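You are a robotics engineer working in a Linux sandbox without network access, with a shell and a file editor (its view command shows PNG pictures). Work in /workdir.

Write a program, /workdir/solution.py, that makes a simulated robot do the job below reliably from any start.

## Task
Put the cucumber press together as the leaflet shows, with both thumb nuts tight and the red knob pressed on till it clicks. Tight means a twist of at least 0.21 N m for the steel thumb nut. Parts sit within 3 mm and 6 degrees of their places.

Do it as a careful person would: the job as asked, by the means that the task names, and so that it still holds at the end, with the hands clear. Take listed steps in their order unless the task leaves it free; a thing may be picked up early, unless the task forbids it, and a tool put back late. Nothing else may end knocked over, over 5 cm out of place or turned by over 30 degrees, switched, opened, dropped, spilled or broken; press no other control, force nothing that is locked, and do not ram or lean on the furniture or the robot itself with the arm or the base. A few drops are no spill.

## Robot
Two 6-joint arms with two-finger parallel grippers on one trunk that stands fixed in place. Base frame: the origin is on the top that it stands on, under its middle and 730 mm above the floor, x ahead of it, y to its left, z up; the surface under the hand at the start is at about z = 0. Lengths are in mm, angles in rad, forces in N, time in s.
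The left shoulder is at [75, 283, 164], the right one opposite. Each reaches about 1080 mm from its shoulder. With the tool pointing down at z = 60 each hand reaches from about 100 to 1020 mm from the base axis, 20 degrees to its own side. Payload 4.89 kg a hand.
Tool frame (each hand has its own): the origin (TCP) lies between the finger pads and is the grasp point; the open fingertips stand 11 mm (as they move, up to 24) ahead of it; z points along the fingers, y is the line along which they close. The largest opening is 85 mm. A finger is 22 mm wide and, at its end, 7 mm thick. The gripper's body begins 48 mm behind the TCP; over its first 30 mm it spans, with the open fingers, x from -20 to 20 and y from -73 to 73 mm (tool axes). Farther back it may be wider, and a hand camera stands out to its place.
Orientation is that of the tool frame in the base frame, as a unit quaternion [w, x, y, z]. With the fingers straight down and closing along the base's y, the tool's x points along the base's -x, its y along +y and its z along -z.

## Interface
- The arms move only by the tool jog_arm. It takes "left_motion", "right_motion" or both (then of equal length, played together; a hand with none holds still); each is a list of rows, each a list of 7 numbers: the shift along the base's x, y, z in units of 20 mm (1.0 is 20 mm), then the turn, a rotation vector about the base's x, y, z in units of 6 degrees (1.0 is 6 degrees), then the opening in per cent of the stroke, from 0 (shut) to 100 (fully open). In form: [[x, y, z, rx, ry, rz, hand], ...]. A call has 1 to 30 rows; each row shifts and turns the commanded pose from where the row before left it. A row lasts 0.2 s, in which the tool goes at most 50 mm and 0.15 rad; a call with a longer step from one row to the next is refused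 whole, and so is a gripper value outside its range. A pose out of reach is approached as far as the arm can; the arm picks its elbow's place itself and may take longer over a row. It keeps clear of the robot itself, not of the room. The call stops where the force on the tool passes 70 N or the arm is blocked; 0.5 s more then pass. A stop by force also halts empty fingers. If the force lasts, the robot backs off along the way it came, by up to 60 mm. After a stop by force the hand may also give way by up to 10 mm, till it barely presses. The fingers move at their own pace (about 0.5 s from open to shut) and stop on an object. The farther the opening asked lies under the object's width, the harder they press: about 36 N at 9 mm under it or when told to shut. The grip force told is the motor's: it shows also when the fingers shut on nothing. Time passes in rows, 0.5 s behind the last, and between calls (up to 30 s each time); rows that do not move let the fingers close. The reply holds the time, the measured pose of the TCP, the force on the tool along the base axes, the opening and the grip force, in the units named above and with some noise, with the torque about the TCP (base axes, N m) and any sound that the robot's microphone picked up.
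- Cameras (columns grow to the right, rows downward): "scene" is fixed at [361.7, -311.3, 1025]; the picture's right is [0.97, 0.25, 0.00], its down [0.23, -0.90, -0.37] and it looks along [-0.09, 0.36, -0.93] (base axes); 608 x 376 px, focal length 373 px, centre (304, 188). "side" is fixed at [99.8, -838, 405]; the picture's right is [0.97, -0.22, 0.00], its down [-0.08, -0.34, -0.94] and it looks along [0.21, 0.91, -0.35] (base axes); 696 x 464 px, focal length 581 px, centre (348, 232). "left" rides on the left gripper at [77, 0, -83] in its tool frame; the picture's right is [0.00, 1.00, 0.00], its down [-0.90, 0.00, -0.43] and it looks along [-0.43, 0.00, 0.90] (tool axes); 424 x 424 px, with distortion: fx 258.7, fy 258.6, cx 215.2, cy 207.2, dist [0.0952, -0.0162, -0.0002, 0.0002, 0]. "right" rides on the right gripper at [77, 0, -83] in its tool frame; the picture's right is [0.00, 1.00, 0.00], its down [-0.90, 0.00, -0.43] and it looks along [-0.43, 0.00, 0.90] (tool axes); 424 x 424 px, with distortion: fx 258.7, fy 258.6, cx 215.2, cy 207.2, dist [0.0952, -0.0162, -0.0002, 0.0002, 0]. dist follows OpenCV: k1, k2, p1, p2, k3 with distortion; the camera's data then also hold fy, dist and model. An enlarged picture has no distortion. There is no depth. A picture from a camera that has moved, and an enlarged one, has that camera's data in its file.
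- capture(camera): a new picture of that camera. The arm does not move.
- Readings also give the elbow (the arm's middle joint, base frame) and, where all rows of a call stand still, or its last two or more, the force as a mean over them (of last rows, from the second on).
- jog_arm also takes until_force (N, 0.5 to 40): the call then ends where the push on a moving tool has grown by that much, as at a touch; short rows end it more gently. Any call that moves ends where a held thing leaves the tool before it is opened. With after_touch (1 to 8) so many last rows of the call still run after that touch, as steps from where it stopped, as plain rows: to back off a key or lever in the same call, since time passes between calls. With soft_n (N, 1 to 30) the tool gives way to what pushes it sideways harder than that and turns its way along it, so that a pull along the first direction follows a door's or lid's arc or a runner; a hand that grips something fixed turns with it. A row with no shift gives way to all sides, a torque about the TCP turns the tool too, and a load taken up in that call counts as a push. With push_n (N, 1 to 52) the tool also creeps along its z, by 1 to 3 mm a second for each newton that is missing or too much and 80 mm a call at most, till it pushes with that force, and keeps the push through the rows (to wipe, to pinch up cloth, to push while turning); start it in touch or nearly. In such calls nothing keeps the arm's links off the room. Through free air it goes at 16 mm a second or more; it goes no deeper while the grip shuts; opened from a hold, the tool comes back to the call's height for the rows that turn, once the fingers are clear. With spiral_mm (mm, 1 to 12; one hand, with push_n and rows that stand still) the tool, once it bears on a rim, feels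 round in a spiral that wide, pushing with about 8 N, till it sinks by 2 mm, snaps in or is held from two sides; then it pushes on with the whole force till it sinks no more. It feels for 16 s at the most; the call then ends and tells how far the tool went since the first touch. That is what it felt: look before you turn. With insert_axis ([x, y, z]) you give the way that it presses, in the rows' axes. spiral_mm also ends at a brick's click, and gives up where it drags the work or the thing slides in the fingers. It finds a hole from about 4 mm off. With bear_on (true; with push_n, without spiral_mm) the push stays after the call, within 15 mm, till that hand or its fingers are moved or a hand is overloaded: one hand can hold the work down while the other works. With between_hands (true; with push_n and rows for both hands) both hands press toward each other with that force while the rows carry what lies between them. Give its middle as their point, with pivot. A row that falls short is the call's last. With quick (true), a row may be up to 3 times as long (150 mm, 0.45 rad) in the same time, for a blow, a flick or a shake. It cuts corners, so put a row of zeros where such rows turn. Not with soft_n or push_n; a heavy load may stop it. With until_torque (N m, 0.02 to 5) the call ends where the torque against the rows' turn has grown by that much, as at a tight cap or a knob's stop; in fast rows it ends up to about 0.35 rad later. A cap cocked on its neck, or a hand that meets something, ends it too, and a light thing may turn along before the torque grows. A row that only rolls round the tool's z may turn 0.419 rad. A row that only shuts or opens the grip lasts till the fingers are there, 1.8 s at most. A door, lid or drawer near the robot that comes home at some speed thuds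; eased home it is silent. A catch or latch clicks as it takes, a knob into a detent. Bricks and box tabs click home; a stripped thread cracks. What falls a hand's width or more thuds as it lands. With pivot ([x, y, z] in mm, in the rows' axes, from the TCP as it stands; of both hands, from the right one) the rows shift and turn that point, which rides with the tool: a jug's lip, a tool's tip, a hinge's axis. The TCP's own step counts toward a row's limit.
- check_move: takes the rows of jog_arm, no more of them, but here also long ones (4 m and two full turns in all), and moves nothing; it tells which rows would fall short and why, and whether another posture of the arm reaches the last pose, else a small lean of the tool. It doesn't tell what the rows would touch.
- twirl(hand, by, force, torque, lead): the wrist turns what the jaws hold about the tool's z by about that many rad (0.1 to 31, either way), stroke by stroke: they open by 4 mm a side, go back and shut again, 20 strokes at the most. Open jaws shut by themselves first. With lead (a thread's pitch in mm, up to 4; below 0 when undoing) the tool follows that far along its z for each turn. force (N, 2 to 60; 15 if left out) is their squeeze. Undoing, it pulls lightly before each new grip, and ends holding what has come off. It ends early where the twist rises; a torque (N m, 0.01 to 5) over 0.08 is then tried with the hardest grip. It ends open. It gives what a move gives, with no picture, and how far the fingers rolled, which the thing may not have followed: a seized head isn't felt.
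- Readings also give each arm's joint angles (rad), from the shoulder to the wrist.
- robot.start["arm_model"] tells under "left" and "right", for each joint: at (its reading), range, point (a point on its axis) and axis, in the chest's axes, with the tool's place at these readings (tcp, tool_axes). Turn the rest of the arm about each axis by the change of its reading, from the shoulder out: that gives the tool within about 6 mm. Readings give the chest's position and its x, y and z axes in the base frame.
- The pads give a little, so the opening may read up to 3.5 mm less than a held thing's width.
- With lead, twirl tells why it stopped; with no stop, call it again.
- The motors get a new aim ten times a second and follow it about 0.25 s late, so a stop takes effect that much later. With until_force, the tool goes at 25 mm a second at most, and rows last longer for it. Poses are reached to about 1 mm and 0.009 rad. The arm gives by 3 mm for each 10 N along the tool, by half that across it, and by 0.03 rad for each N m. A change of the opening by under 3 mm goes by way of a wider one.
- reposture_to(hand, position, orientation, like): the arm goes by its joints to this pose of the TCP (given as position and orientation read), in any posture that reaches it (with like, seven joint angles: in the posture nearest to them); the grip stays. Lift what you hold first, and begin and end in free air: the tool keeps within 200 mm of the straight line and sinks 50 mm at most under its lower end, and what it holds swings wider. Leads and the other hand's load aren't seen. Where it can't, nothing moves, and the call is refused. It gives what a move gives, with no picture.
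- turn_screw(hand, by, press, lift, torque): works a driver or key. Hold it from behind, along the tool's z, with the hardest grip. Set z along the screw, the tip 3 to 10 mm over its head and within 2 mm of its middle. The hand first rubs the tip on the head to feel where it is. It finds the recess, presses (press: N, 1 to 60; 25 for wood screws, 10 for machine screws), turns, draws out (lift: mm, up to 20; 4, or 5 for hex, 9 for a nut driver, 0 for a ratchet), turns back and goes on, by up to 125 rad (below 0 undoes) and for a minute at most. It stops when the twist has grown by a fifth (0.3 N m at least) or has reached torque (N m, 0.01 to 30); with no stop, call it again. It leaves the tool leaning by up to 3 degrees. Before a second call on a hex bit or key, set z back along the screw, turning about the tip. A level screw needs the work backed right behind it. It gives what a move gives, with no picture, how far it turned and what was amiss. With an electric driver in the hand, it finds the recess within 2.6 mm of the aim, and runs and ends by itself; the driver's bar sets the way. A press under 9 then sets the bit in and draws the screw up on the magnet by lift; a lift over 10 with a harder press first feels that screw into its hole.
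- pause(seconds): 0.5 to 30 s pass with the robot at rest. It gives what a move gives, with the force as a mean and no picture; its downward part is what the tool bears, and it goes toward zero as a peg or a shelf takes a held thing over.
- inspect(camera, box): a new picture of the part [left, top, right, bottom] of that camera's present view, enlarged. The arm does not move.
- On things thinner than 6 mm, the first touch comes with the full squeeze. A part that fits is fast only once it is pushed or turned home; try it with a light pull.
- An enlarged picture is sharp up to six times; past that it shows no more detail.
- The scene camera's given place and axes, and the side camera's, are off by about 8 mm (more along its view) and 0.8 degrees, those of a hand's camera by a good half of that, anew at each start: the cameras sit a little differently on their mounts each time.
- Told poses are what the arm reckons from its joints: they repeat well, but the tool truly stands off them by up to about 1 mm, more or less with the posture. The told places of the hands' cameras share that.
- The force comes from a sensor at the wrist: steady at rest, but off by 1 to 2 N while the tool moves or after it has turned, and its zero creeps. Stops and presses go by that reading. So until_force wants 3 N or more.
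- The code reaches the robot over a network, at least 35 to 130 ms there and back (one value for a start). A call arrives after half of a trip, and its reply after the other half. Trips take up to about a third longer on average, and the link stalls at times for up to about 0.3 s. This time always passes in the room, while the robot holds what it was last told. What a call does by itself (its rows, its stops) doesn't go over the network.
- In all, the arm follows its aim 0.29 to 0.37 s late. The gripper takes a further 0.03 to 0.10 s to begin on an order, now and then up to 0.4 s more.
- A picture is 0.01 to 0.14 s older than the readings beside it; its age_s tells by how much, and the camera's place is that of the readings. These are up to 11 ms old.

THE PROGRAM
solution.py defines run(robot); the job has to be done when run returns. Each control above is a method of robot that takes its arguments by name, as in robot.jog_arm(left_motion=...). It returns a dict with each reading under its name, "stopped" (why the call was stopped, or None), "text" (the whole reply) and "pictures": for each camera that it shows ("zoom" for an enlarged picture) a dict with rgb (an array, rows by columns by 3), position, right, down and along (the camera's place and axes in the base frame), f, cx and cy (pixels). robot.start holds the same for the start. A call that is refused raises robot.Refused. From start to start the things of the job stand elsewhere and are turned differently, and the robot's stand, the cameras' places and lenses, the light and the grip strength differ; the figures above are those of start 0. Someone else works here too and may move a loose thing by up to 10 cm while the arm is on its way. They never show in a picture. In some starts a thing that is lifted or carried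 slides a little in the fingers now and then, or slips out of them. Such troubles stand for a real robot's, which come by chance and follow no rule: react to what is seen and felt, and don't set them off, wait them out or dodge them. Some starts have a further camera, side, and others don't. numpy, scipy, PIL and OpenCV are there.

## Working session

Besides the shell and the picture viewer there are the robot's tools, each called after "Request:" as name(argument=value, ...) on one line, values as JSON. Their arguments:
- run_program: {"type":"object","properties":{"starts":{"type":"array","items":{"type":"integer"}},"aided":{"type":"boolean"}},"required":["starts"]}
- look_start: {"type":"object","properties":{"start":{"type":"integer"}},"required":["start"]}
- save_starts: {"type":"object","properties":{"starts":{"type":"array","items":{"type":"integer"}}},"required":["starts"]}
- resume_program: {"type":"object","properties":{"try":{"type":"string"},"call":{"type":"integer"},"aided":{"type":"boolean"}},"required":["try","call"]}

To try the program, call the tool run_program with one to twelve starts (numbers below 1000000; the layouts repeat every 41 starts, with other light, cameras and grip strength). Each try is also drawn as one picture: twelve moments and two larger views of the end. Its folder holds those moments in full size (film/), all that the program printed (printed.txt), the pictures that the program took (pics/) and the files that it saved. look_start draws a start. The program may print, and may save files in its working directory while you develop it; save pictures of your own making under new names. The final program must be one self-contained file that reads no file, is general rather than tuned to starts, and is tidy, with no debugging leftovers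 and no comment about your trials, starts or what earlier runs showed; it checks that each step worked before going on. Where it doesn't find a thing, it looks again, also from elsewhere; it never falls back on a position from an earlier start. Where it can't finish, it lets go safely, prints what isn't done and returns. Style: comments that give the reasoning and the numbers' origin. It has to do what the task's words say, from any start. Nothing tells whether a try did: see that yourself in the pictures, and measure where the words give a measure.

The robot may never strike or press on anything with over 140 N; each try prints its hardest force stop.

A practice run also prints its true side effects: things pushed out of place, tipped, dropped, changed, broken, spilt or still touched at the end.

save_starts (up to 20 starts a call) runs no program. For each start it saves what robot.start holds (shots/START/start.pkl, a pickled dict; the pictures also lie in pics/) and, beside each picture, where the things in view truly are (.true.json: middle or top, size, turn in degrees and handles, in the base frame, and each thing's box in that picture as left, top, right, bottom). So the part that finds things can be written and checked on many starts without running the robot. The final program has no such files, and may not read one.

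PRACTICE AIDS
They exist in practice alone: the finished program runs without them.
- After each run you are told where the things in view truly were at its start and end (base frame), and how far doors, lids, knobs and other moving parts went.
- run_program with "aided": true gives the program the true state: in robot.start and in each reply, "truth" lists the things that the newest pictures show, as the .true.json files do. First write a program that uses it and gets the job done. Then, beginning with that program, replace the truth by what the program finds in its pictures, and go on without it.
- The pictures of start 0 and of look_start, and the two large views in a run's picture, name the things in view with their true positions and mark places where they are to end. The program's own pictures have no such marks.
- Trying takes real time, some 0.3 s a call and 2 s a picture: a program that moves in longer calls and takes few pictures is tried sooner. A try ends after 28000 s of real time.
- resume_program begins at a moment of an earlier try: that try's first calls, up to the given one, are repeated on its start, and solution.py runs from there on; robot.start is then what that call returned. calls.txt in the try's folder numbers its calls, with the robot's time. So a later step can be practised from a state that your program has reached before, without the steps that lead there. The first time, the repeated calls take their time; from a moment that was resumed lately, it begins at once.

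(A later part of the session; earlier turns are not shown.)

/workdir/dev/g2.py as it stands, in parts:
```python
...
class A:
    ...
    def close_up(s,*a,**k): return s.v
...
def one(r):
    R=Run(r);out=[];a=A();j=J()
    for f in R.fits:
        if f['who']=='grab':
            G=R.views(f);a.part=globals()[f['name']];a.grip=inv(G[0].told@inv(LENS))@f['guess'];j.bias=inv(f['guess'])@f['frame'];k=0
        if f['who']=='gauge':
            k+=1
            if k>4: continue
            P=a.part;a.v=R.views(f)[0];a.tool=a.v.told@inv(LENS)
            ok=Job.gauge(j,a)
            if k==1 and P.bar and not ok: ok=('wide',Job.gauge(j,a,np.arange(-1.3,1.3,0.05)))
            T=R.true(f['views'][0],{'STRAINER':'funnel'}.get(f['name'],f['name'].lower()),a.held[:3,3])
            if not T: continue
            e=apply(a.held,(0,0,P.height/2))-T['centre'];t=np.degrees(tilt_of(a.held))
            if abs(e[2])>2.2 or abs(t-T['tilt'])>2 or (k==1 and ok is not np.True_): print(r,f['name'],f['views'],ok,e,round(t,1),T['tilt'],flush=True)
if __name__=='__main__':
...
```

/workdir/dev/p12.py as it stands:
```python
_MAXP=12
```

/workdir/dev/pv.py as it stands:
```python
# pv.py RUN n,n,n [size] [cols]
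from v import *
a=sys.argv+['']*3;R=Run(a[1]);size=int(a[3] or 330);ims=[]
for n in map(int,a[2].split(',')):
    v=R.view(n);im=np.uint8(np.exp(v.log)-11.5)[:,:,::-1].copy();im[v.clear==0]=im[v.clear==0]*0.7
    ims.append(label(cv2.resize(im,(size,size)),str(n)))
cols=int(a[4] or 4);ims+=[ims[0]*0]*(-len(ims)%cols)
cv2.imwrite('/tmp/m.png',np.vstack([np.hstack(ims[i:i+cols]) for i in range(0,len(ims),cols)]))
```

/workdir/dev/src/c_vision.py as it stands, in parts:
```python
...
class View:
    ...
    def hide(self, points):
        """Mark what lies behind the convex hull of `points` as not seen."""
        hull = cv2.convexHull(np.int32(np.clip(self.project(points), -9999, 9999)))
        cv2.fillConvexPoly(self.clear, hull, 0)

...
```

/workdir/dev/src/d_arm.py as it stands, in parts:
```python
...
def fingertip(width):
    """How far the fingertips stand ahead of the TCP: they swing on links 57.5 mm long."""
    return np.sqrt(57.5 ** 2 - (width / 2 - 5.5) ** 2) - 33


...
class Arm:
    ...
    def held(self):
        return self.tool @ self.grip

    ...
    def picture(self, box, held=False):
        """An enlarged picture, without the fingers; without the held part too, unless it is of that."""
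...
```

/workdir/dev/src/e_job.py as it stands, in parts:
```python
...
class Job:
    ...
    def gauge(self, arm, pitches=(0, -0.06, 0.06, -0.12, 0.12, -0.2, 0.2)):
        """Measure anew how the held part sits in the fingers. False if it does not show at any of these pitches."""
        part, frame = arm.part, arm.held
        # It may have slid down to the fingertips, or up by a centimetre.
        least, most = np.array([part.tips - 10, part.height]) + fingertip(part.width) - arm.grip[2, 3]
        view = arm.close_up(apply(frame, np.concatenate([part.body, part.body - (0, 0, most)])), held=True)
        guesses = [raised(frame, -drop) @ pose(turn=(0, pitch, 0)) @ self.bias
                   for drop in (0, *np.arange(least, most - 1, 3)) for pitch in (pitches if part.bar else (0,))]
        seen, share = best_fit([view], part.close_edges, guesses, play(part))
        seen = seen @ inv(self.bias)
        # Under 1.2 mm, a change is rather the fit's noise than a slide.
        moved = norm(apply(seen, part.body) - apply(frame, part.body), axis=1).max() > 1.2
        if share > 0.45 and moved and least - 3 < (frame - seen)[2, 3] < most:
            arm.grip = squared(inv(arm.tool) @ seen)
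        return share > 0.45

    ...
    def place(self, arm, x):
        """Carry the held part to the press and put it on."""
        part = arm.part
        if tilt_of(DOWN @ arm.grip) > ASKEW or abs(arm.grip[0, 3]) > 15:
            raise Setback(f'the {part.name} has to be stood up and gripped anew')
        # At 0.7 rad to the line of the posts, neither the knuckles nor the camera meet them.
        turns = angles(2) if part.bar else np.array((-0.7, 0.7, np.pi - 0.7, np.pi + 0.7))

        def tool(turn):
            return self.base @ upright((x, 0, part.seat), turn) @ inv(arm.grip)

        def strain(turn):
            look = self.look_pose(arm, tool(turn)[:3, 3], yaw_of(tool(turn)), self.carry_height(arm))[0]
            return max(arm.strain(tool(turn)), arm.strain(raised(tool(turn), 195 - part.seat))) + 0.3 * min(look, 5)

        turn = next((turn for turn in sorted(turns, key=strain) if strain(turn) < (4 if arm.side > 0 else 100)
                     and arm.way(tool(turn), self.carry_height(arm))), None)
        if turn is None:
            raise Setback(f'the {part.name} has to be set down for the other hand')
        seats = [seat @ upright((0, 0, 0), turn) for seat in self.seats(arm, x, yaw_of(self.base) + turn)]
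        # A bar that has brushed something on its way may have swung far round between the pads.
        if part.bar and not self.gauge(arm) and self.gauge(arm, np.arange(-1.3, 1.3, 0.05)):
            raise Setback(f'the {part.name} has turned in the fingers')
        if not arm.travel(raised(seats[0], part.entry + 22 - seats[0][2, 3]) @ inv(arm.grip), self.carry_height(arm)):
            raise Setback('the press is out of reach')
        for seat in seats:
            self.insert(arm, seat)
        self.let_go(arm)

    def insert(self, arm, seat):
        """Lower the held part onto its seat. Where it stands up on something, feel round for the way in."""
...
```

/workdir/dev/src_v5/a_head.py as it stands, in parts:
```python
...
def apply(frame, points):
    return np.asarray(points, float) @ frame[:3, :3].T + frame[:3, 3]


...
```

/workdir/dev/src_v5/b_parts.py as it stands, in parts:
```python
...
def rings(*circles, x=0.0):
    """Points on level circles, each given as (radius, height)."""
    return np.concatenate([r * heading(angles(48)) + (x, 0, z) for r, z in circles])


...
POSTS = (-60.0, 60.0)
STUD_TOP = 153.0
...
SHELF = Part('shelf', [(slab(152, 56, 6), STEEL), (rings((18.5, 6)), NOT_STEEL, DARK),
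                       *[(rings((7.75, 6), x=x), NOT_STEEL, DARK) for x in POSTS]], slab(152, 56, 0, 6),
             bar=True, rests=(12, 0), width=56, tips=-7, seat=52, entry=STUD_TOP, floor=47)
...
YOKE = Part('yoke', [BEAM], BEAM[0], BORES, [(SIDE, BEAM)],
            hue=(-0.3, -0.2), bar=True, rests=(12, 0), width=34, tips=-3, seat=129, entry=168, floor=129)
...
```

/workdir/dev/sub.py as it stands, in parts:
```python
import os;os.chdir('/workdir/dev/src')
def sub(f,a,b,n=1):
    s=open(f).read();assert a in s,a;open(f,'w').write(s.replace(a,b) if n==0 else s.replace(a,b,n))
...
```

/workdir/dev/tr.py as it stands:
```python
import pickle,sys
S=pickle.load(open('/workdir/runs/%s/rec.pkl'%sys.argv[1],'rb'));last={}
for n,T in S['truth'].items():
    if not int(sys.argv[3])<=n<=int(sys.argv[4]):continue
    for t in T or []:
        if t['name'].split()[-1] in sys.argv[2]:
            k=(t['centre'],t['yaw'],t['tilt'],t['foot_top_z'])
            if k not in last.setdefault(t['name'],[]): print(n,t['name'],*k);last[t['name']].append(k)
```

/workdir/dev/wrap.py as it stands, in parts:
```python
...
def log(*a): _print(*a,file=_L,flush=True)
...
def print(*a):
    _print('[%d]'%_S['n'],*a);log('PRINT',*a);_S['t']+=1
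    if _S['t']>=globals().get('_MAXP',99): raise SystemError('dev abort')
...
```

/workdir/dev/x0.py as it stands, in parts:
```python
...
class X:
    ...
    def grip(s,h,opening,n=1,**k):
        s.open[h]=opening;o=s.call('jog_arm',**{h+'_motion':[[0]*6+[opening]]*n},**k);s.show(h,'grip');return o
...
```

```bash
cd /workdir && python3 - <<'E'
import sys;sys.path.insert(0,'/workdir/dev')
from sub import *
f='e_job.py'
sub(f,"""        # It may have slid down to the fingertips, or up by a centimetre.
        least, most = np.array([part.tips - 10, part.height]) + fingertip(part.width) - arm.grip[2, 3]
        view = arm.close_up(apply(frame, np.concatenate([part.body, part.body - (0, 0, most)])), held=True)
""","""        # It may have slid down to the fingertips; a round part also up, by a centimetre.
        deepest = part.tips if part.bar else part.tips - 10
        least, most = np.array([deepest, part.height]) + fingertip(part.width) - arm.grip[2, 3]
        view = arm.close_up(apply(frame, np.concatenate([part.body, part.body - (0, 0, most)])), held=True)
        top = frame[2, 3] + part.height
        for x in POSTS if top < YOKE.seat else ():
            view.hide(apply(self.base, rings((7.5, top), (7.5, YOKE.seat), (4, STUD_TOP), x=x)))
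""")
E
cd dev; sed -i "s/        if f\['who'\]=='grab':/        if f['who']=='find_base': j.base=f['frame']\n        if f['who']=='grab':/; s/or (k==1 and ok is not np.True_)/or ok is not np.True_/" g2.py; timeout 570 python3 g2.py 028 029 030 2>&1 | grep -v NUT | tail -40
```

```text
028_start43 SHELF [144] False [-0.7 -0.3 -0.2] 0.9 0
028_start38 SHELF [144] False [-0.1  0.7  0.4] 0.5 0
028_start44 SHELF [144] False [-0.2 -0.3 -0.1] 1.3 0
028_start40 SHELF [145] False [ 0.2 -0.8  0.6] 0.0 0
028_start44 YOKE [440] True [-0.6  0.  -0.4] 1.0 180
028_start44 YOKE [444] True [-0.6 -0.2 -0.9] 0.6 180
028_start44 YOKE [445] True [-0.6 -0.2 -0.9] 0.8 180
028_start44 YOKE [449] True [-0.2 -0.8 -1.1] 1.2 180
028_start45 SHELF [155] False [0.3 0.  0.6] 0.0 0
029_start50 SHELF [144] False [-0.3  0.5  0.2] 0.0 0
029_start39 SHELF [147] True [-0.3  0.1  3.1] 5.4 0
029_start53 SHELF [195] True [-0.5 -0.6  1.6] 5.4 1
029_start56 SHELF [145] False [ 0.2 -0.2  0.3] 1.2 0
030_start55 SHELF [145] False [ 0.1 -0.3  0.5] 0.0 0
029_start60 SHELF [158] False [-1.5  0.4  0.5] 0.3 0
029_start62 SHELF [144] False [ 0.3 -0.4 -0.1] 0.0 0
029_start64 STRAINER [215] True [ 0.7 -0.1 -2.2] 0.3 0
030_start59 SHELF [296] False [-0.6  0.6  0.2] 0.6 0
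029_start64 STRAINER [219] True [ 1.1  0.4 -2.4] 0.3 0
030_start61 YOKE [483] True [-0.4  0.6 -2.3] 0.8 0
030_start61 YOKE [484] True [-0.4  0.6 -2.4] 0.2 0
030_start63 YOKE [291] ('wide', np.True_) [6.4 6.6 3.6] 48.1 55
030_start63 YOKE [295] True [6.6 5.8 1.2] 48.4 54
030_start63 YOKE [297] True [6.4 5.8 1.4] 48.8 54
030_start63 YOKE [301] True [ 8.5  7.7 -5.9] 49.4 53
030_start66 SHELF [146] False [ 0.5 -0.4 -0.2] 0.6 0
030_start67 SHELF [145] False [-0.4 -0.4 -0.1] 1.1 0
```

```bash
cd /workdir && python3 - <<'E'
import sys;sys.path.insert(0,'/workdir/dev')
from sub import *
f='e_job.py'
sub(f,"""        top = frame[2, 3] + part.height
        for x in POSTS if top < YOKE.seat else ():
            view.hide(apply(self.base, rings((7.5, top), (7.5, YOKE.seat), (4, STUD_TOP), x=x)))
""","")
sub(f,"""            self.gauge(arm)
            return (arm.held""","""            # Once the shelf is well down the posts, one of them fills the picture.
            if part is not SHELF or arm.held[2, 3] > 100:
                self.gauge(arm)
            return (arm.held""")
E
python3 dev/build.py dev/wrap.py dev/p12.py
```

```text
1482 lines
```

Request:
run_program(starts=[63,70,71,72,73,74,75,76,77,78,79,81], aided=true)

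```text
start 63: the program ran to its end; ended at 968 s after 656 calls; force stops 0; side effects: none; picture: runs/032_start63/film.png
truly, at the start (base frame, mm): press base middle [322.0, 74.0, 76.0], turned -138.0 degrees; juice cup middle [343.0, 422.0, 13.0], turned 88.0 degrees; press shelf middle [197.0, 304.0, 15.0], turned -2.0 degrees; strainer funnel middle [137.0, 55.0, 16.0], turned -85.0 degrees; press barrel middle [119.0, 193.0, 30.0], turned -54.0 degrees; press plunger middle [336.0, -148.0, 47.0], turned 62.0 degrees; press yoke middle [200.0, 387.0, 17.0], turned -2.0 degrees; steel thumb nut middle [312.0, -60.0, 8.0], turned -162.0 degrees; steel thumb nut middle [185.0, -35.0, 8.0], turned 148.0 degrees; palm knob middle [450.0, -259.0, 13.0], turned 46.0 degrees; cucumber press leaflet middle [544.0, 24.0, 133.0], turned -88.0 degrees; strainer rest middle [315.0, 220.0, 9.0], turned -90.0 degrees
truly, at the end (base frame, mm): press base middle [321.0, 73.0, 76.0], turned -138.0 degrees; juice cup middle [322.0, 73.0, 25.0], turned -158.0 degrees; press shelf middle [321.0, 73.0, 55.0], turned -138.0 degrees; strainer funnel middle [321.0, 73.0, 58.0], turned -64.0 degrees; press barrel middle [321.0, 73.0, 98.0], turned -41.0 degrees; press plunger middle [321.0, 73.0, 121.0], turned 112.0 degrees; press yoke middle [321.0, 74.0, 134.0], turned 42.0 degrees; steel thumb nut middle [277.0, 33.0, 147.0], turned -162.0 degrees; steel thumb nut middle [366.0, 113.0, 147.0], turned 30.0 degrees; palm knob middle [321.0, 73.0, 171.0], turned 7.0 degrees; cucumber press leaflet middle [544.0, 24.0, 133.0], turned -88.0 degrees; strainer rest middle [315.0, 220.0, 9.0], turned -90.0 degrees; bar rest middle [199.0, 341.0, 6.0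], turned -2.0 degrees
truly, parts that move: window sash turns from 0 (shut) to 80 (open) degrees: 0 at the start, 0 to 0 on the way, 0 at the end
[290] Setback: the yoke has turned in the fingers.
END

start 70: the program ran to its end; ended at 954 s after 672 calls; force stops 0; side effects: none; picture: runs/032_start70/film.png
truly, at the start (base frame, mm): press base middle [308.0, 6.0, 76.0], turned -117.0 degrees; juice cup middle [133.0, -19.0, 13.0], turned 64.0 degrees; press shelf middle [399.0, 260.0, 15.0], turned 8.0 degrees; strainer funnel middle [459.0, -10.0, 16.0], turned -76.0 degrees; press barrel middle [238.0, -382.0, 30.0], turned 18.0 degrees; press plunger middle [127.0, -205.0, 47.0], turned -110.0 degrees; press yoke middle [388.0, 342.0, 17.0], turned 8.0 degrees; steel thumb nut middle [178.0, -115.0, 8.0], turned 101.0 degrees; steel thumb nut middle [452.0, -208.0, 8.0], turned -133.0 degrees; palm knob middle [280.0, -161.0, 13.0], turned -168.0 degrees; cucumber press leaflet middle [614.0, 26.0, 133.0], turned -91.0 degrees; strainer rest middle [365.0, 170.0, 9.0], turned -90.0 degrees; bar rest middle [394.0, 297.0, 6.0], turned 8.0 degrees; cell cap middle [465.0, -465.0, 13.0], turned -90.0 degrees; cell cap middle [390.0, -465.0, 13.0], turned -90.0 degrees
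truly, at the end (base frame, mm): press base middle [308.0, 6.0, 76.0], turned -119.0 degrees; juice cup middle [308.0, 7.0, 25.0], turned 26.0 degrees; press shelf middle [307.0, 6.0, 55.0], turned -119.0 degrees; strainer funnel middle [307.0, 5.0, 58.0], turned -99.0 degrees; press barrel middle [307.0, 5.0, 98.0], turned -105.0 degrees; press plunger middle [307.0, 5.0, 121.0], turned -144.0 degrees; press yoke middle [308.0, 6.0, 134.0], turned 61.0 degrees; steel thumb nut middle [279.0, -46.0, 147.0], turned 57.0 degrees; steel thumb nut middle [336.0, 59.0, 147.0], turned 76.0 degrees; palm knob middle [307.0, 5.0, 170.0], turned 48.0 degrees; strainer rest middle [365.0, 170.0, 9.0], turned -90.0 degrees; cucumber press leaflet middle [614.0, 26.0, 133.0], turned -91.0 degrees; bar rest middle [395.0, 297.0, 6.0], turned 8.0 degrees
truly, parts that move: second left window sash turns from 0 (shut) to 80 (open) degrees: 0 at the start, 0 to 0 on the way, 0 at the end
[165] Setback: the strainer has been moved.
END

start 71: the program ran to its end; ended at 883 s after 597 calls; force stops 0; side effects: none; picture: runs/032_start71/film.png
truly, at the start (base frame, mm): press base middle [243.0, -108.0, 76.0], turned -11.0 degrees; juice cup middle [408.0, -152.0, 13.0], turned -122.0 degrees; press shelf middle [357.0, 189.0, 15.0], turned 29.0 degrees; strainer funnel middle [265.0, 35.0, 16.0], turned 179.0 degrees; press barrel middle [457.0, -52.0, 30.0], turned 124.0 degrees; press plunger middle [310.0, -284.0, 47.0], turned 158.0 degrees; press yoke middle [317.0, 262.0, 17.0], turned 29.0 degrees; steel thumb nut middle [384.0, -427.0, 8.0], turned 170.0 degrees; steel thumb nut middle [233.0, -220.0, 8.0], turned 105.0 degrees; palm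 knob middle [392.0, -298.0, 13.0], turned -125.0 degrees; cucumber press leaflet middle [615.0, -52.0, 133.0], turned -90.0 degrees; bar rest middle [339.0, 223.0, 6.0], turned 29.0 degrees; strainer rest middle [365.0, 70.0, 9.0], turned -90.0 degrees; cell cap middle [465.0, -565.0, 13.0], turned -90.0 degrees; cell cap middle [390.0, -565.0, 13.0], turned -90.0 degrees
truly, at the end (base frame, mm): press base middle [243.0, -109.0, 76.0], turned -13.0 degrees; juice cup middle [242.0, -110.0, 25.0], turned -127.0 degrees; press shelf middle [242.0, -110.0, 55.0], turned -13.0 degrees; strainer funnel middle [242.0, -109.0, 58.0], turned -140.0 degrees; press barrel middle [242.0, -109.0, 98.0], turned 137.0 degrees; press plunger middle [243.0, -108.0, 121.0], turned -104.0 degrees; press yoke middle [243.0, -109.0, 134.0], turned -13.0 degrees; steel thumb nut middle [302.0, -123.0, 147.0], turned -155.0 degrees; steel thumb nut middle [184.0, -96.0, 147.0], turned 49.0 degrees; palm knob middle [243.0, -108.0, 170.0], turned 128.0 degrees; strainer rest middle [365.0, 70.0, 9.0], turned -90.0 degrees; cucumber press leaflet middle [615.0, -52.0, 133.0], turned -90.0 degrees; bar rest middle [339.0, 223.0, 6.0], turned 29.0 degrees
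truly, parts that move: second left window sash turns from 0 (shut) to 80 (open) degrees: 0 at the start, 0 to 0 on the way, 0 at the end
END

start 72: the program ran to its end; ended at 1035 s after 698 calls; force stops 0; side effects: none; picture: runs/032_start72/film.png
truly, at the start (base frame, mm): press base middle [345.0, -18.0, 76.0], turned 174.0 degrees; juice cup middle [161.0, -94.0, 13.0], turned 144.0 degrees; press shelf middle [400.0, 245.0, 15.0], turned 31.0 degrees; strainer funnel middle [281.0, -150.0, 16.0], turned -139.0 degrees; press barrel middle [440.0, -141.0, 30.0], turned 76.0 degrees; press plunger middle [355.0, -272.0, 47.0], turned 118.0 degrees; press yoke middle [358.0, 316.0, 17.0], turned 31.0 degrees; steel thumb nut middle [175.0, -190.0, 8.0], turned -148.0 degrees; steel thumb nut middle [113.0, -251.0, 8.0], turned -172.0 degrees; palm knob middle [374.0, -346.0, 13.0], turned -7.0 degrees; cucumber press leaflet middle [604.0, 55.0, 133.0], turned -88.0 degrees; bar rest middle [381.0, 278.0, 6.0], turned 31.0 degrees; cell cap middle [465.0, -515.0, 13.0], turned -90.0 degrees; strainer rest middle [365.0, 120.0, 9.0], turned -90.0 degrees; cell cap middle [390.0, -515.0, 13.0], turned -90.0 degrees
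truly, at the end (base frame, mm): press base middle [345.0, -18.0, 76.0], turned 173.0 degrees; juice cup middle [345.0, -17.0, 25.0], turned 117.0 degrees; press shelf middle [345.0, -18.0, 55.0], turned -6.0 degrees; strainer funnel middle [346.0, -18.0, 58.0], turned 149.0 degrees; press barrel middle [346.0, -18.0, 98.0], turned 79.0 degrees; press plunger middle [346.0, -18.0, 121.0], turned 117.0 degrees; press yoke middle [345.0, -18.0, 134.0], turned -6.0 degrees; steel thumb nut middle [404.0, -25.0, 147.0], turned -142.0 degrees; steel thumb nut middle [285.0, -11.0, 147.0], turned -176.0 degrees; palm knob middle [347.0, -18.0, 171.0], turned -95.0 degrees; strainer rest middle [365.0, 120.0, 9.0], turned -90.0 degrees; cucumber press leaflet middle [604.0, 55.0, 133.0], turned -88.0 degrees; bar rest middle [381.0, 278.0, 6.0], turned 31.0 degrees
truly, parts that move: second left window sash turns from 0 (shut) to 80 (open) degrees: 0 at the start, 0 to 0 on the way, 0 at the end
[163] Setback: the strainer has been moved.
[205] Setback: the strainer has to be stood up and gripped anew.
END

start 73: the program ran to its end; ended at 879 s after 611 calls; force stops 0; side effects: none; picture: runs/032_start73/film.png
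truly, at the start (base frame, mm): press base middle [232.0, -99.0, 76.0], turned 2.0 degrees; juice cup middle [248.0, 63.0, 13.0], turned 59.0 degrees; press shelf middle [403.0, 187.0, 15.0], turned -28.0 degrees; strainer funnel middle [416.0, -46.0, 16.0], turned 11.0 degrees; press barrel middle [382.0, -173.0, 30.0], turned 162.0 degrees; press plunger middle [229.0, -317.0, 47.0], turned 46.0 degrees; press yoke middle [442.0, 261.0, 17.0], turned -28.0 degrees; steel thumb nut middle [288.0, -228.0, 8.0], turned 150.0 degrees; steel thumb nut middle [451.0, -336.0, 8.0], turned -155.0 degrees; palm knob middle [257.0, -396.0, 13.0], turned 99.0 degrees; cucumber press leaflet middle [614.0, -128.0, 133.0], turned -88.0 degrees; bar rest middle [421.0, 221.0, 6.0], turned -28.0 degrees; cell cap middle [465.0, -565.0, 13.0], turned -90.0 degrees; strainer rest middle [365.0, 70.0, 9.0], turned -90.0 degrees; cell cap middle [390.0, -565.0, 13.0], turned -90.0 degrees; gear cover middle [380.0, -655.0, 17.0], turned -180.0 degrees
truly, at the end (base frame, mm): press base middle [232.0, -100.0, 76.0], turned 2.0 degrees; juice cup middle [231.0, -99.0, 25.0], turned 40.0 degrees; press shelf middle [232.0, -99.0, 55.0], turned 2.0 degrees; strainer funnel middle [232.0, -99.0, 58.0], turned 38.0 degrees; press barrel middle [232.0, -99.0, 98.0], turned 159.0 degrees; press plunger middle [232.0, -99.0, 121.0], turned 108.0 degrees; press yoke middle [231.0, -99.0, 134.0], turned -179.0 degrees; steel thumb nut middle [292.0, -98.0, 147.0], turned 24.0 degrees; steel thumb nut middle [172.0, -101.0, 147.0], turned -133.0 degrees; palm knob middle [232.0, -99.0, 170.0], turned 15.0 degrees; strainer rest middle [365.0, 70.0, 9.0], turned -90.0 degrees; cucumber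 press leaflet middle [614.0, -128.0, 133.0], turned -88.0 degrees
END

start 74: the program ran to its end; ended at 1473 s after 896 calls; force stops 0; side effects: none; picture: runs/032_start74/film.png
truly, at the start (base frame, mm): press base middle [372.0, -76.0, 76.0], turned -155.0 degrees; juice cup middle [237.0, 80.0, 13.0], turned 45.0 degrees; press shelf middle [413.0, 162.0, 15.0], turned -9.0 degrees; strainer funnel middle [174.0, -84.0, 16.0], turned -159.0 degrees; press barrel middle [128.0, -224.0, 30.0], turned 41.0 degrees; press plunger middle [423.0, -221.0, 47.0], turned -7.0 degrees; press yoke middle [426.0, 244.0, 17.0], turned -9.0 degrees; steel thumb nut middle [346.0, -349.0, 8.0], turned 98.0 degrees; steel thumb nut middle [441.0, -293.0, 8.0], turned 177.0 degrees; palm knob middle [358.0, -421.0, 13.0], turned 89.0 degrees; cucumber press leaflet middle [606.0, -161.0, 133.0], turned -85.0 degrees; bar rest middle [419.0, 199.0, 6.0], turned -9.0 degrees; cell cap middle [465.0, -565.0, 13.0], turned -90.0 degrees; strainer rest middle [365.0, 70.0, 9.0], turned -90.0 degrees; cell cap middle [390.0, -565.0, 13.0], turned -90.0 degrees; round cell middle [320.0, -565.0, 25.0], turned -90.0 degrees
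truly, at the end (base frame, mm): press base middle [372.0, -76.0, 76.0], turned -155.0 degrees; juice cup middle [372.0, -77.0, 25.0], turned 50.0 degrees; press shelf middle [372.0, -76.0, 55.0], turned -155.0 degrees; strainer funnel middle [372.0, -76.0, 58.0], turned -124.0 degrees; press barrel middle [372.0, -76.0, 98.0], turned 100.0 degrees; press plunger middle [373.0, -76.0, 121.0], turned 28.0 degrees; press yoke middle [373.0, -75.0, 138.0], turned 25.0 degrees; steel thumb nut middle [346.0, -349.0, 8.0], turned 98.0 degrees; steel thumb nut middle [441.0, -293.0, 8.0], turned 177.0 degrees; palm knob middle [358.0, -421.0, 13.0], turned 89.0 degrees; strainer rest middle [365.0, 70.0, 9.0], turned -90.0 degrees; cucumber press leaflet middle [606.0, -161.0, 133.0], turned -85.0 degrees; bar rest middle [419.0, 199.0, 6.0], turned -9.0 degrees
[321] Setback: the yoke does not sit right.
[384] Setback: the yoke was not found within reach.
[427] Setback: the yoke was not found within reach.
[476] Setback: the yoke was not found within reach.
[533] Setback: the yoke was not found within reach.
[576] Setback: the yoke was not found within reach.
[625] Setback: the yoke was not found within reach.
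[682] Setback: the yoke was not found within reach.
[725] Setback: the yoke was not found within reach.
[774] Setback: the yoke was not found within reach.
[853] Setback: the yoke was not found within reach.
[896] Setback: the yoke was not found within reach.
abort

start 75: the program ran to its end; ended at 826 s after 602 calls; force stops 0; side effects: none; picture: runs/032_start75/film.png
truly, at the start (base frame, mm): press base middle [280.0, -111.0, 76.0], turned -87.0 degrees; juice cup middle [106.0, 67.0, 13.0], turned 176.0 degrees; press shelf middle [347.0, 151.0, 15.0], turned -1.0 degrees; strainer funnel middle [404.0, -120.0, 16.0], turned 107.0 degrees; press barrel middle [257.0, -418.0, 30.0], turned 104.0 degrees; press plunger middle [158.0, -21.0, 47.0], turned -179.0 degrees; press yoke middle [349.0, 234.0, 17.0], turned -1.0 degrees; steel thumb nut middle [375.0, -190.0, 8.0], turned 167.0 degrees; steel thumb nut middle [449.0, -244.0, 8.0], turned -86.0 degrees; palm knob middle [225.0, -257.0, 13.0], turned 116.0 degrees; cucumber press leaflet middle [581.0, -148.0, 133.0], turned -90.0 degrees; strainer rest middle [365.0, 70.0, 9.0], turned -90.0 degrees; cell cap middle [465.0, -565.0, 13.0], turned -90.0 degrees; bar rest middle [348.0, 189.0, 6.0], turned -1.0 degrees
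truly, at the end (base frame, mm): press base middle [279.0, -111.0, 76.0], turned -88.0 degrees; juice cup middle [280.0, -111.0, 25.0], turned 153.0 degrees; press shelf middle [279.0, -111.0, 55.0], turned 92.0 degrees; strainer funnel middle [279.0, -111.0, 58.0], turned 68.0 degrees; press barrel middle [280.0, -112.0, 98.0], turned -94.0 degrees; press plunger middle [280.0, -112.0, 121.0], turned -102.0 degrees; press yoke middle [279.0, -112.0, 134.0], turned 91.0 degrees; steel thumb nut middle [281.0, -171.0, 147.0], turned 36.0 degrees; steel thumb nut middle [277.0, -51.0, 147.0], turned -56.0 degrees; palm knob middle [280.0, -112.0, 170.0], turned 143.0 degrees; strainer rest middle [365.0, 70.0, 9.0], turned -90.0 degrees; cucumber press leaflet middle [581.0, -148.0, 133.0], turned -90.0 degrees; bar rest middle [348.0, 188.0, 6.0], turned -1.0 degrees
END

start 76: the program ran to its end; ended at 954 s after 665 calls; force stops 0; side effects: none; picture: runs/032_start76/film.png
truly, at the start (base frame, mm): press base middle [210.0, 13.0, 76.0], turned 178.0 degrees; juice cup middle [466.0, 126.0, 13.0], turned 101.0 degrees; press shelf middle [275.0, 301.0, 15.0], turned -24.0 degrees; strainer funnel middle [375.0, 84.0, 16.0], turned -139.0 degrees; press barrel middle [338.0, -210.0, 30.0], turned -139.0 degrees; press plunger middle [357.0, -45.0, 47.0], turned -37.0 degrees; press yoke middle [309.0, 377.0, 17.0], turned -24.0 degrees; steel thumb nut middle [437.0, -49.0, 8.0], turned 102.0 degrees; steel thumb nut middle [255.0, -90.0, 8.0], turned -48.0 degrees; palm knob middle [555.0, -301.0, 13.0], turned 125.0 degrees; cucumber press leaflet middle [622.0, 36.0, 133.0], turned -91.0 degrees; strainer rest middle [365.0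, 170.0, 9.0], turned -90.0 degrees
truly, at the end (base frame, mm): press base middle [210.0, 12.0, 76.0], turned 178.0 degrees; juice cup middle [210.0, 12.0, 25.0], turned 155.0 degrees; press shelf middle [210.0, 12.0, 55.0], turned -2.0 degrees; strainer funnel middle [211.0, 13.0, 58.0], turned -161.0 degrees; press barrel middle [210.0, 12.0, 98.0], turned -131.0 degrees; press plunger middle [211.0, 12.0, 121.0], turned -107.0 degrees; press yoke middle [211.0, 12.0, 134.0], turned -2.0 degrees; steel thumb nut middle [270.0, 10.0, 147.0], turned 10.0 degrees; steel thumb nut middle [150.0, 14.0, 147.0], turned -165.0 degrees; palm knob middle [211.0, 13.0, 171.0], turned 27.0 degrees; strainer rest middle [365.0, 170.0, 9.0], turned -90.0 degrees; bar rest middle [291.0, 336.0, 6.0], turned -24.0 degrees
[473] Setback: the thumb nut has been moved.
END

start 77: the program ran to its end; ended at 1618 s after 984 calls; force stops 0; side effects: none; picture: runs/032_start77/film.png
truly, at the start (base frame, mm): press base middle [152.0, -50.0, 76.0], turned -81.0 degrees; juice cup middle [182.0, 137.0, 13.0], turned 118.0 degrees; press shelf middle [363.0, 277.0, 15.0], turned 31.0 degrees; strainer funnel middle [415.0, 74.0, 16.0], turned -158.0 degrees; press barrel middle [280.0, -126.0, 30.0], turned 120.0 degrees; press plunger middle [454.0, -30.0, 47.0], turned -77.0 degrees; press yoke middle [320.0, 348.0, 17.0], turned 31.0 degrees; steel thumb nut middle [312.0, 19.0, 8.0], turned 43.0 degrees; steel thumb nut middle [164.0, -263.0, 8.0], turned -65.0 degrees; palm knob middle [426.0, -145.0, 13.0], turned 113.0 degrees; cucumber press leaflet middle [623.0, -37.0, 133.0], turned -90.0 degrees; bar rest middle [343.0, 310.0, 6.0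], turned 31.0 degrees; strainer rest middle [365.0, 170.0, 9.0], turned -90.0 degrees
truly, at the end (base frame, mm): press base middle [152.0, -50.0, 76.0], turned -81.0 degrees; juice cup middle [152.0, -49.0, 25.0], turned 133.0 degrees; press shelf middle [152.0, -50.0, 55.0], turned 99.0 degrees; strainer funnel middle [152.0, -49.0, 58.0], turned 157.0 degrees; press barrel middle [151.0, -49.0, 98.0], turned 134.0 degrees; press plunger middle [151.0, -49.0, 121.0], turned -63.0 degrees; press yoke middle [152.0, -49.0, 138.0], turned 99.0 degrees; steel thumb nut middle [312.0, 19.0, 8.0], turned 43.0 degrees; steel thumb nut middle [164.0, -263.0, 8.0], turned -65.0 degrees; palm knob middle [426.0, -145.0, 13.0], turned 113.0 degrees; strainer rest middle [365.0, 170.0, 9.0], turned -90.0 degrees; bar rest middle [343.0, 310.0, 6.0], turned 31.0 degrees
[309] Setback: the yoke does not sit right.
[383] Setback: the yoke was not found within reach.
[423] Setback: the yoke has been moved.
[484] Setback: the yoke was not found within reach.
[556] Setback: the yoke was not found within reach.
[615] Setback: the yoke was not found within reach.
[680] Setback: the yoke was not found within reach.
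[720] Setback: the yoke has been moved.
[757] Setback: the yoke has been moved.
[825] Setback: the yoke was not found within reach.
[898] Setback: the yoke was not found within reach.
[984] Setback: the yoke was not found within reach.
abort

start 78: the program ran to its end; ended at 1190 s after 865 calls; force stops 0; side effects: none; picture: runs/032_start78/film.png
truly, at the start (base frame, mm): press base middle [290.0, 0.0, 76.0], turned -90.0 degrees; juice cup middle [116.0, 163.0, 13.0], turned -132.0 degrees; press shelf middle [413.0, 256.0, 15.0], turned -2.0 degrees; strainer funnel middle [258.0, 176.0, 16.0], turned 3.0 degrees; press barrel middle [228.0, -309.0, 30.0], turned 6.0 degrees; press plunger middle [422.0, -21.0, 47.0], turned 140.0 degrees; press yoke middle [416.0, 339.0, 17.0], turned -2.0 degrees; steel thumb nut middle [421.0, -336.0, 8.0], turned -30.0 degrees; steel thumb nut middle [209.0, -138.0, 8.0], turned -35.0 degrees; palm knob middle [131.0, -25.0, 13.0], turned 112.0 degrees; cucumber press leaflet middle [604.0, -25.0, 133.0], turned -86.0 degrees; bar rest middle [414.0, 294.0, 6.0], turned -2.0 degrees; strainer rest middle [365.0, 170.0, 9.0], turned -90.0 degrees; cell cap middle [465.0, -465.0, 13.0], turned -90.0 degrees; cell cap middle [390.0, -465.0, 13.0], turned -90.0 degrees
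truly, at the end (base frame, mm): press base middle [289.0, 0.0, 76.0], turned -91.0 degrees; juice cup middle [290.0, 0.0, 25.0], turned -143.0 degrees; press shelf middle [289.0, 0.0, 55.0], turned -92.0 degrees; strainer funnel middle [290.0, 0.0, 58.0], turned -12.0 degrees; press barrel middle [290.0, 0.0, 98.0], turned 15.0 degrees; press plunger middle [291.0, 0.0, 121.0], turned 69.0 degrees; press yoke middle [290.0, 0.0, 134.0], turned 89.0 degrees; steel thumb nut middle [291.0, 60.0, 147.0], turned 109.0 degrees; steel thumb nut middle [288.0, -60.0, 147.0], turned -96.0 degrees; palm knob middle [291.0, 0.0, 170.0], turned -20.0 degrees; strainer rest middle [365.0, 170.0, 9.0], turned -90.0 degrees; cucumber press leaflet middle [604.0, -25.0, 133.0], turned -86.0 degrees; bar rest middle [414.0, 292.0, 6.0], turned -2.0 degrees
truly, parts that move: second left window sash turns from 0 (shut) to 80 (open) degrees: 0 at the start, 0 to 0 on the way, 0 at the end
[175] Setback: the strainer slipped out of the hand.
[512] Setback: the thumb nut slipped out of the hand.
[553] Setback: the thumb nut has to be stood up and gripped anew.
[602] Setback: the thumb nut slipped out of the hand.
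[639] Setback: the thumb nut has been moved.
END

start 79: the program ran to its end; ended at 912 s after 638 calls; force stops 0; side effects: none; picture: runs/032_start79/film.png
truly, at the start (base frame, mm): press base middle [268.0, -95.0, 76.0], turned -86.0 degrees; juice cup middle [396.0, -72.0, 13.0], turned 104.0 degrees; press shelf middle [410.0, 184.0, 15.0], turned 0.0 degrees; strainer funnel middle [151.0, 12.0, 16.0], turned -54.0 degrees; press barrel middle [407.0, -394.0, 30.0], turned -152.0 degrees; press plunger middle [403.0, -166.0, 47.0], turned -145.0 degrees; press yoke middle [410.0, 267.0, 17.0], turned 0.0 degrees; steel thumb nut middle [154.0, -164.0, 8.0], turned -8.0 degrees; steel thumb nut middle [183.0, -313.0, 8.0], turned -144.0 degrees; palm knob middle [210.0, -428.0, 13.0], turned -134.0 degrees; cucumber press leaflet middle [570.0, -73.0, 133.0], turned -91.0 degrees; strainer rest middle [365.0, 70.0, 9.0], turned -90.0 degrees; bar rest middle [410.0, 222.0, 6.0], turned 0.0 degrees; cell cap middle [465.0, -565.0, 13.0], turned -90.0 degrees; cell cap middle [390.0, -565.0, 13.0], turned -90.0 degrees; round cell middle [320.0, -565.0, 25.0], turned -90.0 degrees
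truly, at the end (base frame, mm): press base middle [267.0, -95.0, 76.0], turned -88.0 degrees; juice cup middle [267.0, -95.0, 25.0], turned 108.0 degrees; press shelf middle [268.0, -95.0, 55.0], turned 92.0 degrees; strainer funnel middle [268.0, -95.0, 58.0], turned -77.0 degrees; press barrel middle [269.0, -95.0, 98.0], turned 171.0 degrees; press plunger middle [269.0, -94.0, 121.0], turned 126.0 degrees; press yoke middle [268.0, -95.0, 134.0], turned 92.0 degrees; steel thumb nut middle [270.0, -155.0, 147.0], turned -14.0 degrees; steel thumb nut middle [265.0, -35.0, 147.0], turned -116.0 degrees; palm knob middle [269.0, -94.0, 170.0], turned 137.0 degrees; strainer rest middle [365.0, 70.0, 9.0], turned -90.0 degrees; cucumber press leaflet middle [570.0, -73.0, 133.0], turned -91.0 degrees
END

start 81: the program ran to its end; ended at 831 s after 599 calls; force stops 0; side effects: none; picture: runs/032_start81/film.png
truly, at the start (base frame, mm): press base middle [181.0, -78.0, 76.0], turned 109.0 degrees; juice cup middle [207.0, 88.0, 13.0], turned 22.0 degrees; press shelf middle [304.0, 195.0, 15.0], turned -16.0 degrees; strainer funnel middle [451.0, 63.0, 16.0], turned -101.0 degrees; press barrel middle [421.0, -102.0, 30.0], turned -34.0 degrees; press plunger middle [301.0, -285.0, 47.0], turned 96.0 degrees; press yoke middle [327.0, 275.0, 17.0], turned -16.0 degrees; steel thumb nut middle [250.0, -216.0, 8.0], turned -43.0 degrees; steel thumb nut middle [465.0, -205.0, 8.0], turned 122.0 degrees; palm knob middle [324.0, -55.0, 13.0], turned 97.0 degrees; cucumber press leaflet middle [603.0, -149.0, 133.0], turned -88.0 degrees; bar rest middle [315.0, 232.0, 6.0], turned -16.0 degrees; cell cap middle [465.0, -565.0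, 13.0], turned -90.0 degrees; cell cap middle [390.0, -565.0, 13.0], turned -90.0 degrees; strainer rest middle [365.0, 70.0, 9.0], turned -90.0 degrees; round cell middle [320.0, -565.0, 25.0], turned -90.0 degrees
truly, at the end (base frame, mm): press base middle [180.0, -79.0, 76.0], turned 107.0 degrees; juice cup middle [180.0, -79.0, 25.0], turned 58.0 degrees; press shelf middle [180.0, -79.0, 55.0], turned -73.0 degrees; strainer funnel middle [180.0, -79.0, 58.0], turned -77.0 degrees; press barrel middle [180.0, -80.0, 98.0], turned 3.0 degrees; press plunger middle [181.0, -80.0, 121.0], turned 159.0 degrees; press yoke middle [180.0, -79.0, 134.0], turned -73.0 degrees; steel thumb nut middle [162.0, -22.0, 147.0], turned -101.0 degrees; steel thumb nut middle [198.0, -136.0, 147.0], turned 152.0 degrees; palm knob middle [181.0, -79.0, 171.0], turned -16.0 degrees; strainer rest middle [365.0, 70.0, 9.0], turned -90.0 degrees; bar rest middle [315.0, 232.0, 6.0], turned -16.0 degrees
END
```

```bash
cd /workdir; dev/L 032_start74 288 322 170 | grep -v "open_to<grab\|check\|find_base"; python3 dev/tr.py 032_start74 yoke 290 322; echo; dev/L 032_start77 280 310 170 | grep -v "open_to<grab\|check\|find_base";python3 dev/tr.py 032_start77 yoke 280 310
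```

```text
288 435s r move<grab<grab<pick n6 [425.7,243.9,37.1] F [0.0,0.1,0.5] M [0.0,-0.01,0.0] w 50.4 0.1 
289 436s r move<grab<grab<pick n3 [425.6,243.8,32.1] F [0.1,0.1,-0.5] M [0.0,0.01,-0.01] w 50.4 0.0 
 FIT grab YOKE [292] q1.00 [425.4 243.8 11.8] d [ 0.1 -0.2 0.1] [ 0. -0. -0.2] ERR [-0.6 -0.3 -0.2] tilt 0/0.3
293 440s r move<pick<persist n3 [425.4,243.7,56.4] F [0.0,0.1,-1.8] M [-0.01,0.0,-0.02] w 34.0 24.6 
 FIT sight STUDS [298,299] q1.00 [372.4 -75.9 0.1] d [-0.5 -0.2 0.1] [0. 0. 0.4] ERR [0.4 0.1 0.6] tilt 0/0.0
 FIT sight PIN [300] q0.80 [372.5 -75.8 74. ] d [0.1 0. 0. ] [0. 0. 0.] ERR [-0.5 0.2 0. ] tilt 0/0.0
 FIT gauge YOKE [301] q0.99 [333.5 7.7 274.5] d [0. 0.1 0.5] [-0. 0.1 0. ] ERR [ 0.5 -0.3 0.5] tilt 0/0.2
303 455s r travel<place<persist n17 [373.2,-75.7,210.0] F [-0.3,0.1,-1.3] M [-0.02,-0.02,-0.01] w 34.0 24.8 
 FIT gauge YOKE [304] q1.00 [373.2 -75.8 189. ] d [ 0.2 0.1 -0.7] [-0. -0.2 -0.1] ERR [ 0.2 0.2 -1. ] tilt 0/0.1
305 457s r move<insert<place n1 [373.2,-75.7,210.1] F [0.0,0.4,-1.4] M [-0.06,-0.01,0.0] w 34.0 24.8 
306 460s r move<insert<place n10 [372.3,-75.7,180.7] F [0.4,-0.1,-1.2] M [0.01,0.04,0.0] w 34.0 24.7 
307 462s r move<insert<place n8 [373.0,-75.4,169.5] F [-0.1,-0.1,-2.0] M [0.0,0.03,0.0] w 34.0 25.2 
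 FIT gauge YOKE [308] q0.94 [373. -75.5 149.8] d [0.1 0.1 0.6] [-0. 0.4 -0. ] ERR [ 0.1 -0.5 -0.2] tilt 0/0.5
 FIT gauge YOKE [309] q0.94 [373. -75.5 149.8] d [0.2 0.1 0.6] [-0. 0.3 -0. ] ERR [ 0.1 -0.5 -0.2] tilt 0/0.5
310 466s r move<insert<place n1 [373.0,-75.4,169.2] F [0.2,-0.3,-1.3] M [0.04,0.03,-0.01] w 34.0 24.2 
311 468s r move<insert<place n4 [373.0,-75.1,160.0] F [-0.5,-0.5,-0.7] M [0.04,-0.08,0.0] w 34.0 25.5 
312 470s r move<insert<place n6 [372.9,-75.0,153.0] F [0.3,0.3,-1.1] M [-0.03,0.03,-0.01] w 34.0 24.7 
 FIT gauge YOKE [313] q0.86 [373. -75.5 131.8] d [ 0. -0.3 -1. ] [ 0.1 -0.4 0.1] ERR [ 0. -0.5 -1.2] tilt 0/0.4
314 473s r open_to<let_go<place<persist n1 [372.9,-74.9,152.3] F [0.8,0.2,-0.5] M [-0.01,0.1,-0.01] w 46.5 0.0 
315 474s r move<let_go<place n2 [372.8,-75.5,175.2] F [0.7,-0.1,-1.1] M [0.02,0.1,0.0] w 46.5 0.0 
317 476s r travel<look_over<seated n5 [342.9,-89.5,225.2] F [0.9,0.4,-0.5] M [-0.03,0.14,0.0] w 85.1 0.1 
320 479s r travel<look_over<seated n7 [442.1,-43.0,225.4] F [0.8,0.3,-0.7] M [-0.03,0.11,-0.01] w 85.1 0.1 
 FIT seated YOKE [318,321] q0.86 [372.7 -75.5 132.3] d [0.4 0.2 3.3] [ 0.1 0.2 -0.1] ERR [-0.3 -0.5 -0.7] tilt 1/0.2
PRINT Setback: the yoke does not sit right.
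292 press yoke [426.0, 244.0, 17.0] -9.0 0 [12.0, 22.0]
297 press yoke [333.0, 8.0, 279.0] 115.0 0 [274.0, 285.0]
300 press yoke [333.0, 8.0, 279.0] 115.0 0 [274.0, 284.0]
304 press yoke [373.0, -76.0, 195.0] 25.0 0 [189.0, 200.0]
308 press yoke [373.0, -75.0, 155.0] 25.0 0 [149.0, 160.0]
313 press yoke [373.0, -75.0, 138.0] 25.0 0 [133.0, 143.0]
318 press yoke [373.0, -75.0, 138.0] 25.0 1 [132.0, 143.0]

281 412s r move<pick<persist n3 [320.6,347.0,57.3] F [-0.5,0.3,-2.6] M [-0.04,-0.09,-0.03] w 33.8 38.6 
 FIT sight STUDS [286,287] q0.99 [151.7 -49.6 0.1] d [0.5 0.7 0.1] [ 0. 0. -0.1] ERR [-0.3 0.4 0.6] tilt 0/0.0
 FIT sight PIN [288] q0.95 [151.4 -49.2 74. ] d [0.5 0.2 0. ] [0. 0. 0.] ERR [ 0.4 -0.2 0. ] tilt 0/0.0
 FIT gauge YOKE [289] q1.00 [245.4 -36. 275.6] d [ 0.1 -0.1 0.2] [ 0. -0.1 -0.1] ERR [0.4 0. 1.6] tilt 0/0.4
291 426s r travel<place<persist n17 [151.8,-48.8,210.4] F [-1.6,3.6,-1.0] M [-0.5,-0.21,-0.03] w 33.8 38.7 
 FIT gauge YOKE [292] q0.99 [151.6 -48.6 191.3] d [ 0.2 -0.1 0.2] [ 0. 0. -0.1] ERR [-0.4 0.4 1.3] tilt 0/0.2
293 428s r move<insert<place n1 [151.9,-48.8,210.5] F [-0.2,-0.1,-1.5] M [0.01,-0.03,0.0] w 33.8 38.8 
294 431s r move<insert<place n10 [152.0,-48.4,180.4] F [0.7,0.3,-1.3] M [-0.05,0.09,0.01] w 33.8 38.8 
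295 433s r move<insert<place n8 [151.4,-49.1,168.7] F [-0.5,-0.2,-1.6] M [-0.04,-0.15,-0.02] w 33.8 38.8 
 FIT gauge YOKE [296] q0.93 [151.2 -48.5 149.6] d [ 0.5 -0.1 0.2] [ 0. -0.1 0.1] ERR [0.2 0.4 0.6] tilt 0/0.2
 FIT gauge YOKE [297] q0.93 [151.2 -48.5 149.6] d [ 0.6 -0.1 0.2] [ 0. -0.1 0.1] ERR [0.2 0.5 0.6] tilt 0/0.2
298 437s r move<insert<place n1 [152.2,-49.0,168.6] F [0.4,-0.9,-0.9] M [0.08,0.04,-0.01] w 33.8 38.7 
299 438s r move<insert<place n3 [152.1,-49.2,160.0] F [-0.9,-0.5,-1.1] M [0.07,-0.11,0.01] w 33.8 38.4 
300 440s r move<insert<place n6 [152.2,-49.0,153.0] F [0.7,-0.5,0.4] M [-0.05,0.07,0.01] w 33.8 38.8 
 FIT gauge YOKE [301] q0.83 [151.9 -48.4 133.3] d [ 0.6 -0. -0.4] [ 0. -0.5 -0.2] ERR [-0.1 0.6 0.3] tilt 0/0.5
302 443s r open_to<let_go<place<persist n1 [152.1,-49.1,151.7] F [0.9,0.0,0.1] M [-0.01,0.12,0.01] w 46.4 0.0 
303 444s r move<let_go<place n2 [152.0,-49.3,175.7] F [1.1,0.2,-0.9] M [-0.01,0.13,-0.03] w 46.4 0.1 
305 446s r travel<look_over<seated n5 [156.7,-82.2,224.4] F [1.7,0.7,-0.9] M [-0.11,0.24,-0.03] w 85.3 0.0 
308 449s r travel<look_over<seated n7 [140.4,26.4,224.9] F [0.7,0.2,-0.3] M [-0.03,0.09,-0.01] w 85.3 0.0 
 FIT seated YOKE [306,309] q0.88 [152. -48.9 134. ] d [ 0.7 -0.4 5. ] [-0.1 0.3 0.1] ERR [0. 0.2 1. ] tilt 0/0.3
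PRINT Setback: the yoke does not sit right.
280 press yoke [321.0, 347.0, 17.0] 31.0 0 [12.0, 22.0]
285 press yoke [245.0, -36.0, 279.0] 9.0 0 [274.0, 285.0]
292 press yoke [152.0, -49.0, 195.0] 99.0 0 [190.0, 200.0]
296 press yoke [151.0, -49.0, 154.0] 99.0 0 [149.0, 159.0]
301 press yoke [152.0, -49.0, 138.0] 99.0 0 [133.0, 143.0]
```

```bash
cd /workdir; python3 - <<'E'
import glob,re,collections,numpy as np
Z=collections.defaultdict(list)
for f in sorted(glob.glob('runs/02[0-9]_*/log.txt')+glob.glob('runs/03*_*/log.txt')):
    prev=''
    for l in open(f):
        if 'let_go<place' in l: prev='place'
        m=re.match(r'\s+FIT seated (\w+) \[(.*?)\] q([\d.]+) \[(.*?)\] d \[(.*?)\].*ERR \[(.*?)\] (.*)',l)
        if m and prev:
            d=list(map(float,m[5].split()));e=list(map(float,m[6].split()))
            Z[m[1]].append((round(d[2],1),round(d[2]-e[2],1),f[5:8]+':'+f[14:-8],float(m[3])))
        if 'FIT seated' in l: prev=''
for k,v in Z.items():
    v.sort();print(k,len(v),'min',v[0],'max',v[-5:],'minq',min(x[3] for x in v))
E
cd dev; python3 pv.py 032_start74 313,318,321 500 3; cp /tmp/m.png /tmp/a.png;  python3 pv.py 032_start77 301,306,309 500 3; python3 -c "
import cv2,numpy as np
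cv2.imwrite('/tmp/m.png',np.vstack([cv2.imread('/tmp/a.png'),cv2.imread('/tmp/m.png')]))"
```

```text
CUP 88 min (-1.6, 0.0, '032:78', 0.94) max [(0.8, 0.0, '020:10', 0.99), (0.9, 0.0, '029:64', 1.0), (1.1, 0.0, '021:14', 1.0), (1.2, 0.0, '021:12', 1.0), (1.2, 0.0, '032:77', 0.97)] minq 0.9
SHELF 83 min (-1.3, 0.0, '028:44', 0.79) max [(0.5, 0.0, '028:38', 0.83), (0.6, 0.0, '030:59', 0.83), (0.7, 0.0, '032:77', 0.77), (1.5, 0.0, '022:17', 0.79), (1.7, 0.0, '027:36', 0.71)] minq 0.71
STRAINER 79 min (-0.7, 0.0, '029:52', 0.95) max [(1.1, 0.0, '022:29', 0.86), (1.1, 0.0, '029:50', 0.9), (1.1, 0.0, '029:53', 0.96), (1.6, 0.0, '032:77', 0.97), (1.7, 0.1, '021:21', 0.86)] minq 0.72
BARREL 77 min (-1.5, 0.0, '028:37', 0.94) max [(0.8, 0.0, '032:79', 0.91), (0.9, 0.0, '022:17', 0.9), (0.9, 0.0, '030:69', 0.99), (1.1, 0.0, '022:14', 0.98), (1.1, 0.0, '032:77', 0.93)] minq 0.86
PIN 75 min (-0.4, 0.0, '022:28', 0.9) max [(1.1, 0.0, '032:77', 0.9), (1.2, 0.0, '021:13', 0.84), (1.2, 0.0, '021:15', 0.9), (1.5, 0.0, '021:12', 0.81), (2.0, 0.0, '021:21', 0.82)] minq 0.77
YOKE 70 min (-2.6, 0.0, '025:33', 0.78) max [(1.7, 4.0, '030:68', 0.78), (1.9, 4.0, '030:65', 0.84), (2.8, 4.0, '022:18', 0.76), (3.3, 4.0, '032:74', 0.86), (5.0, 4.0, '032:77', 0.88)] minq 0.75
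NUT 133 min (-8.9, -8.0, '021:19', 0.79) max [(-0.0, -1.0, '030:69', 0.97), (0.2, -1.0, '021:23', 0.99), (0.2, -1.0, '022:14', 0.94), (0.4, -1.0, '021:21', 0.89), (0.8, -1.0, '021:15', 0.91)] minq 0.55
KNOB 61 min (-0.0, 1.0, '022:28', 1.0) max [(2.1, 1.0, '027:24', 1.0), (2.1, 1.0, '028:42', 1.0), (2.1, 1.0, '029:50', 1.0), (2.2, 1.0, '030:69', 1.0), (2.2, 1.0, '032:73', 1.0)] minq 0.96
```

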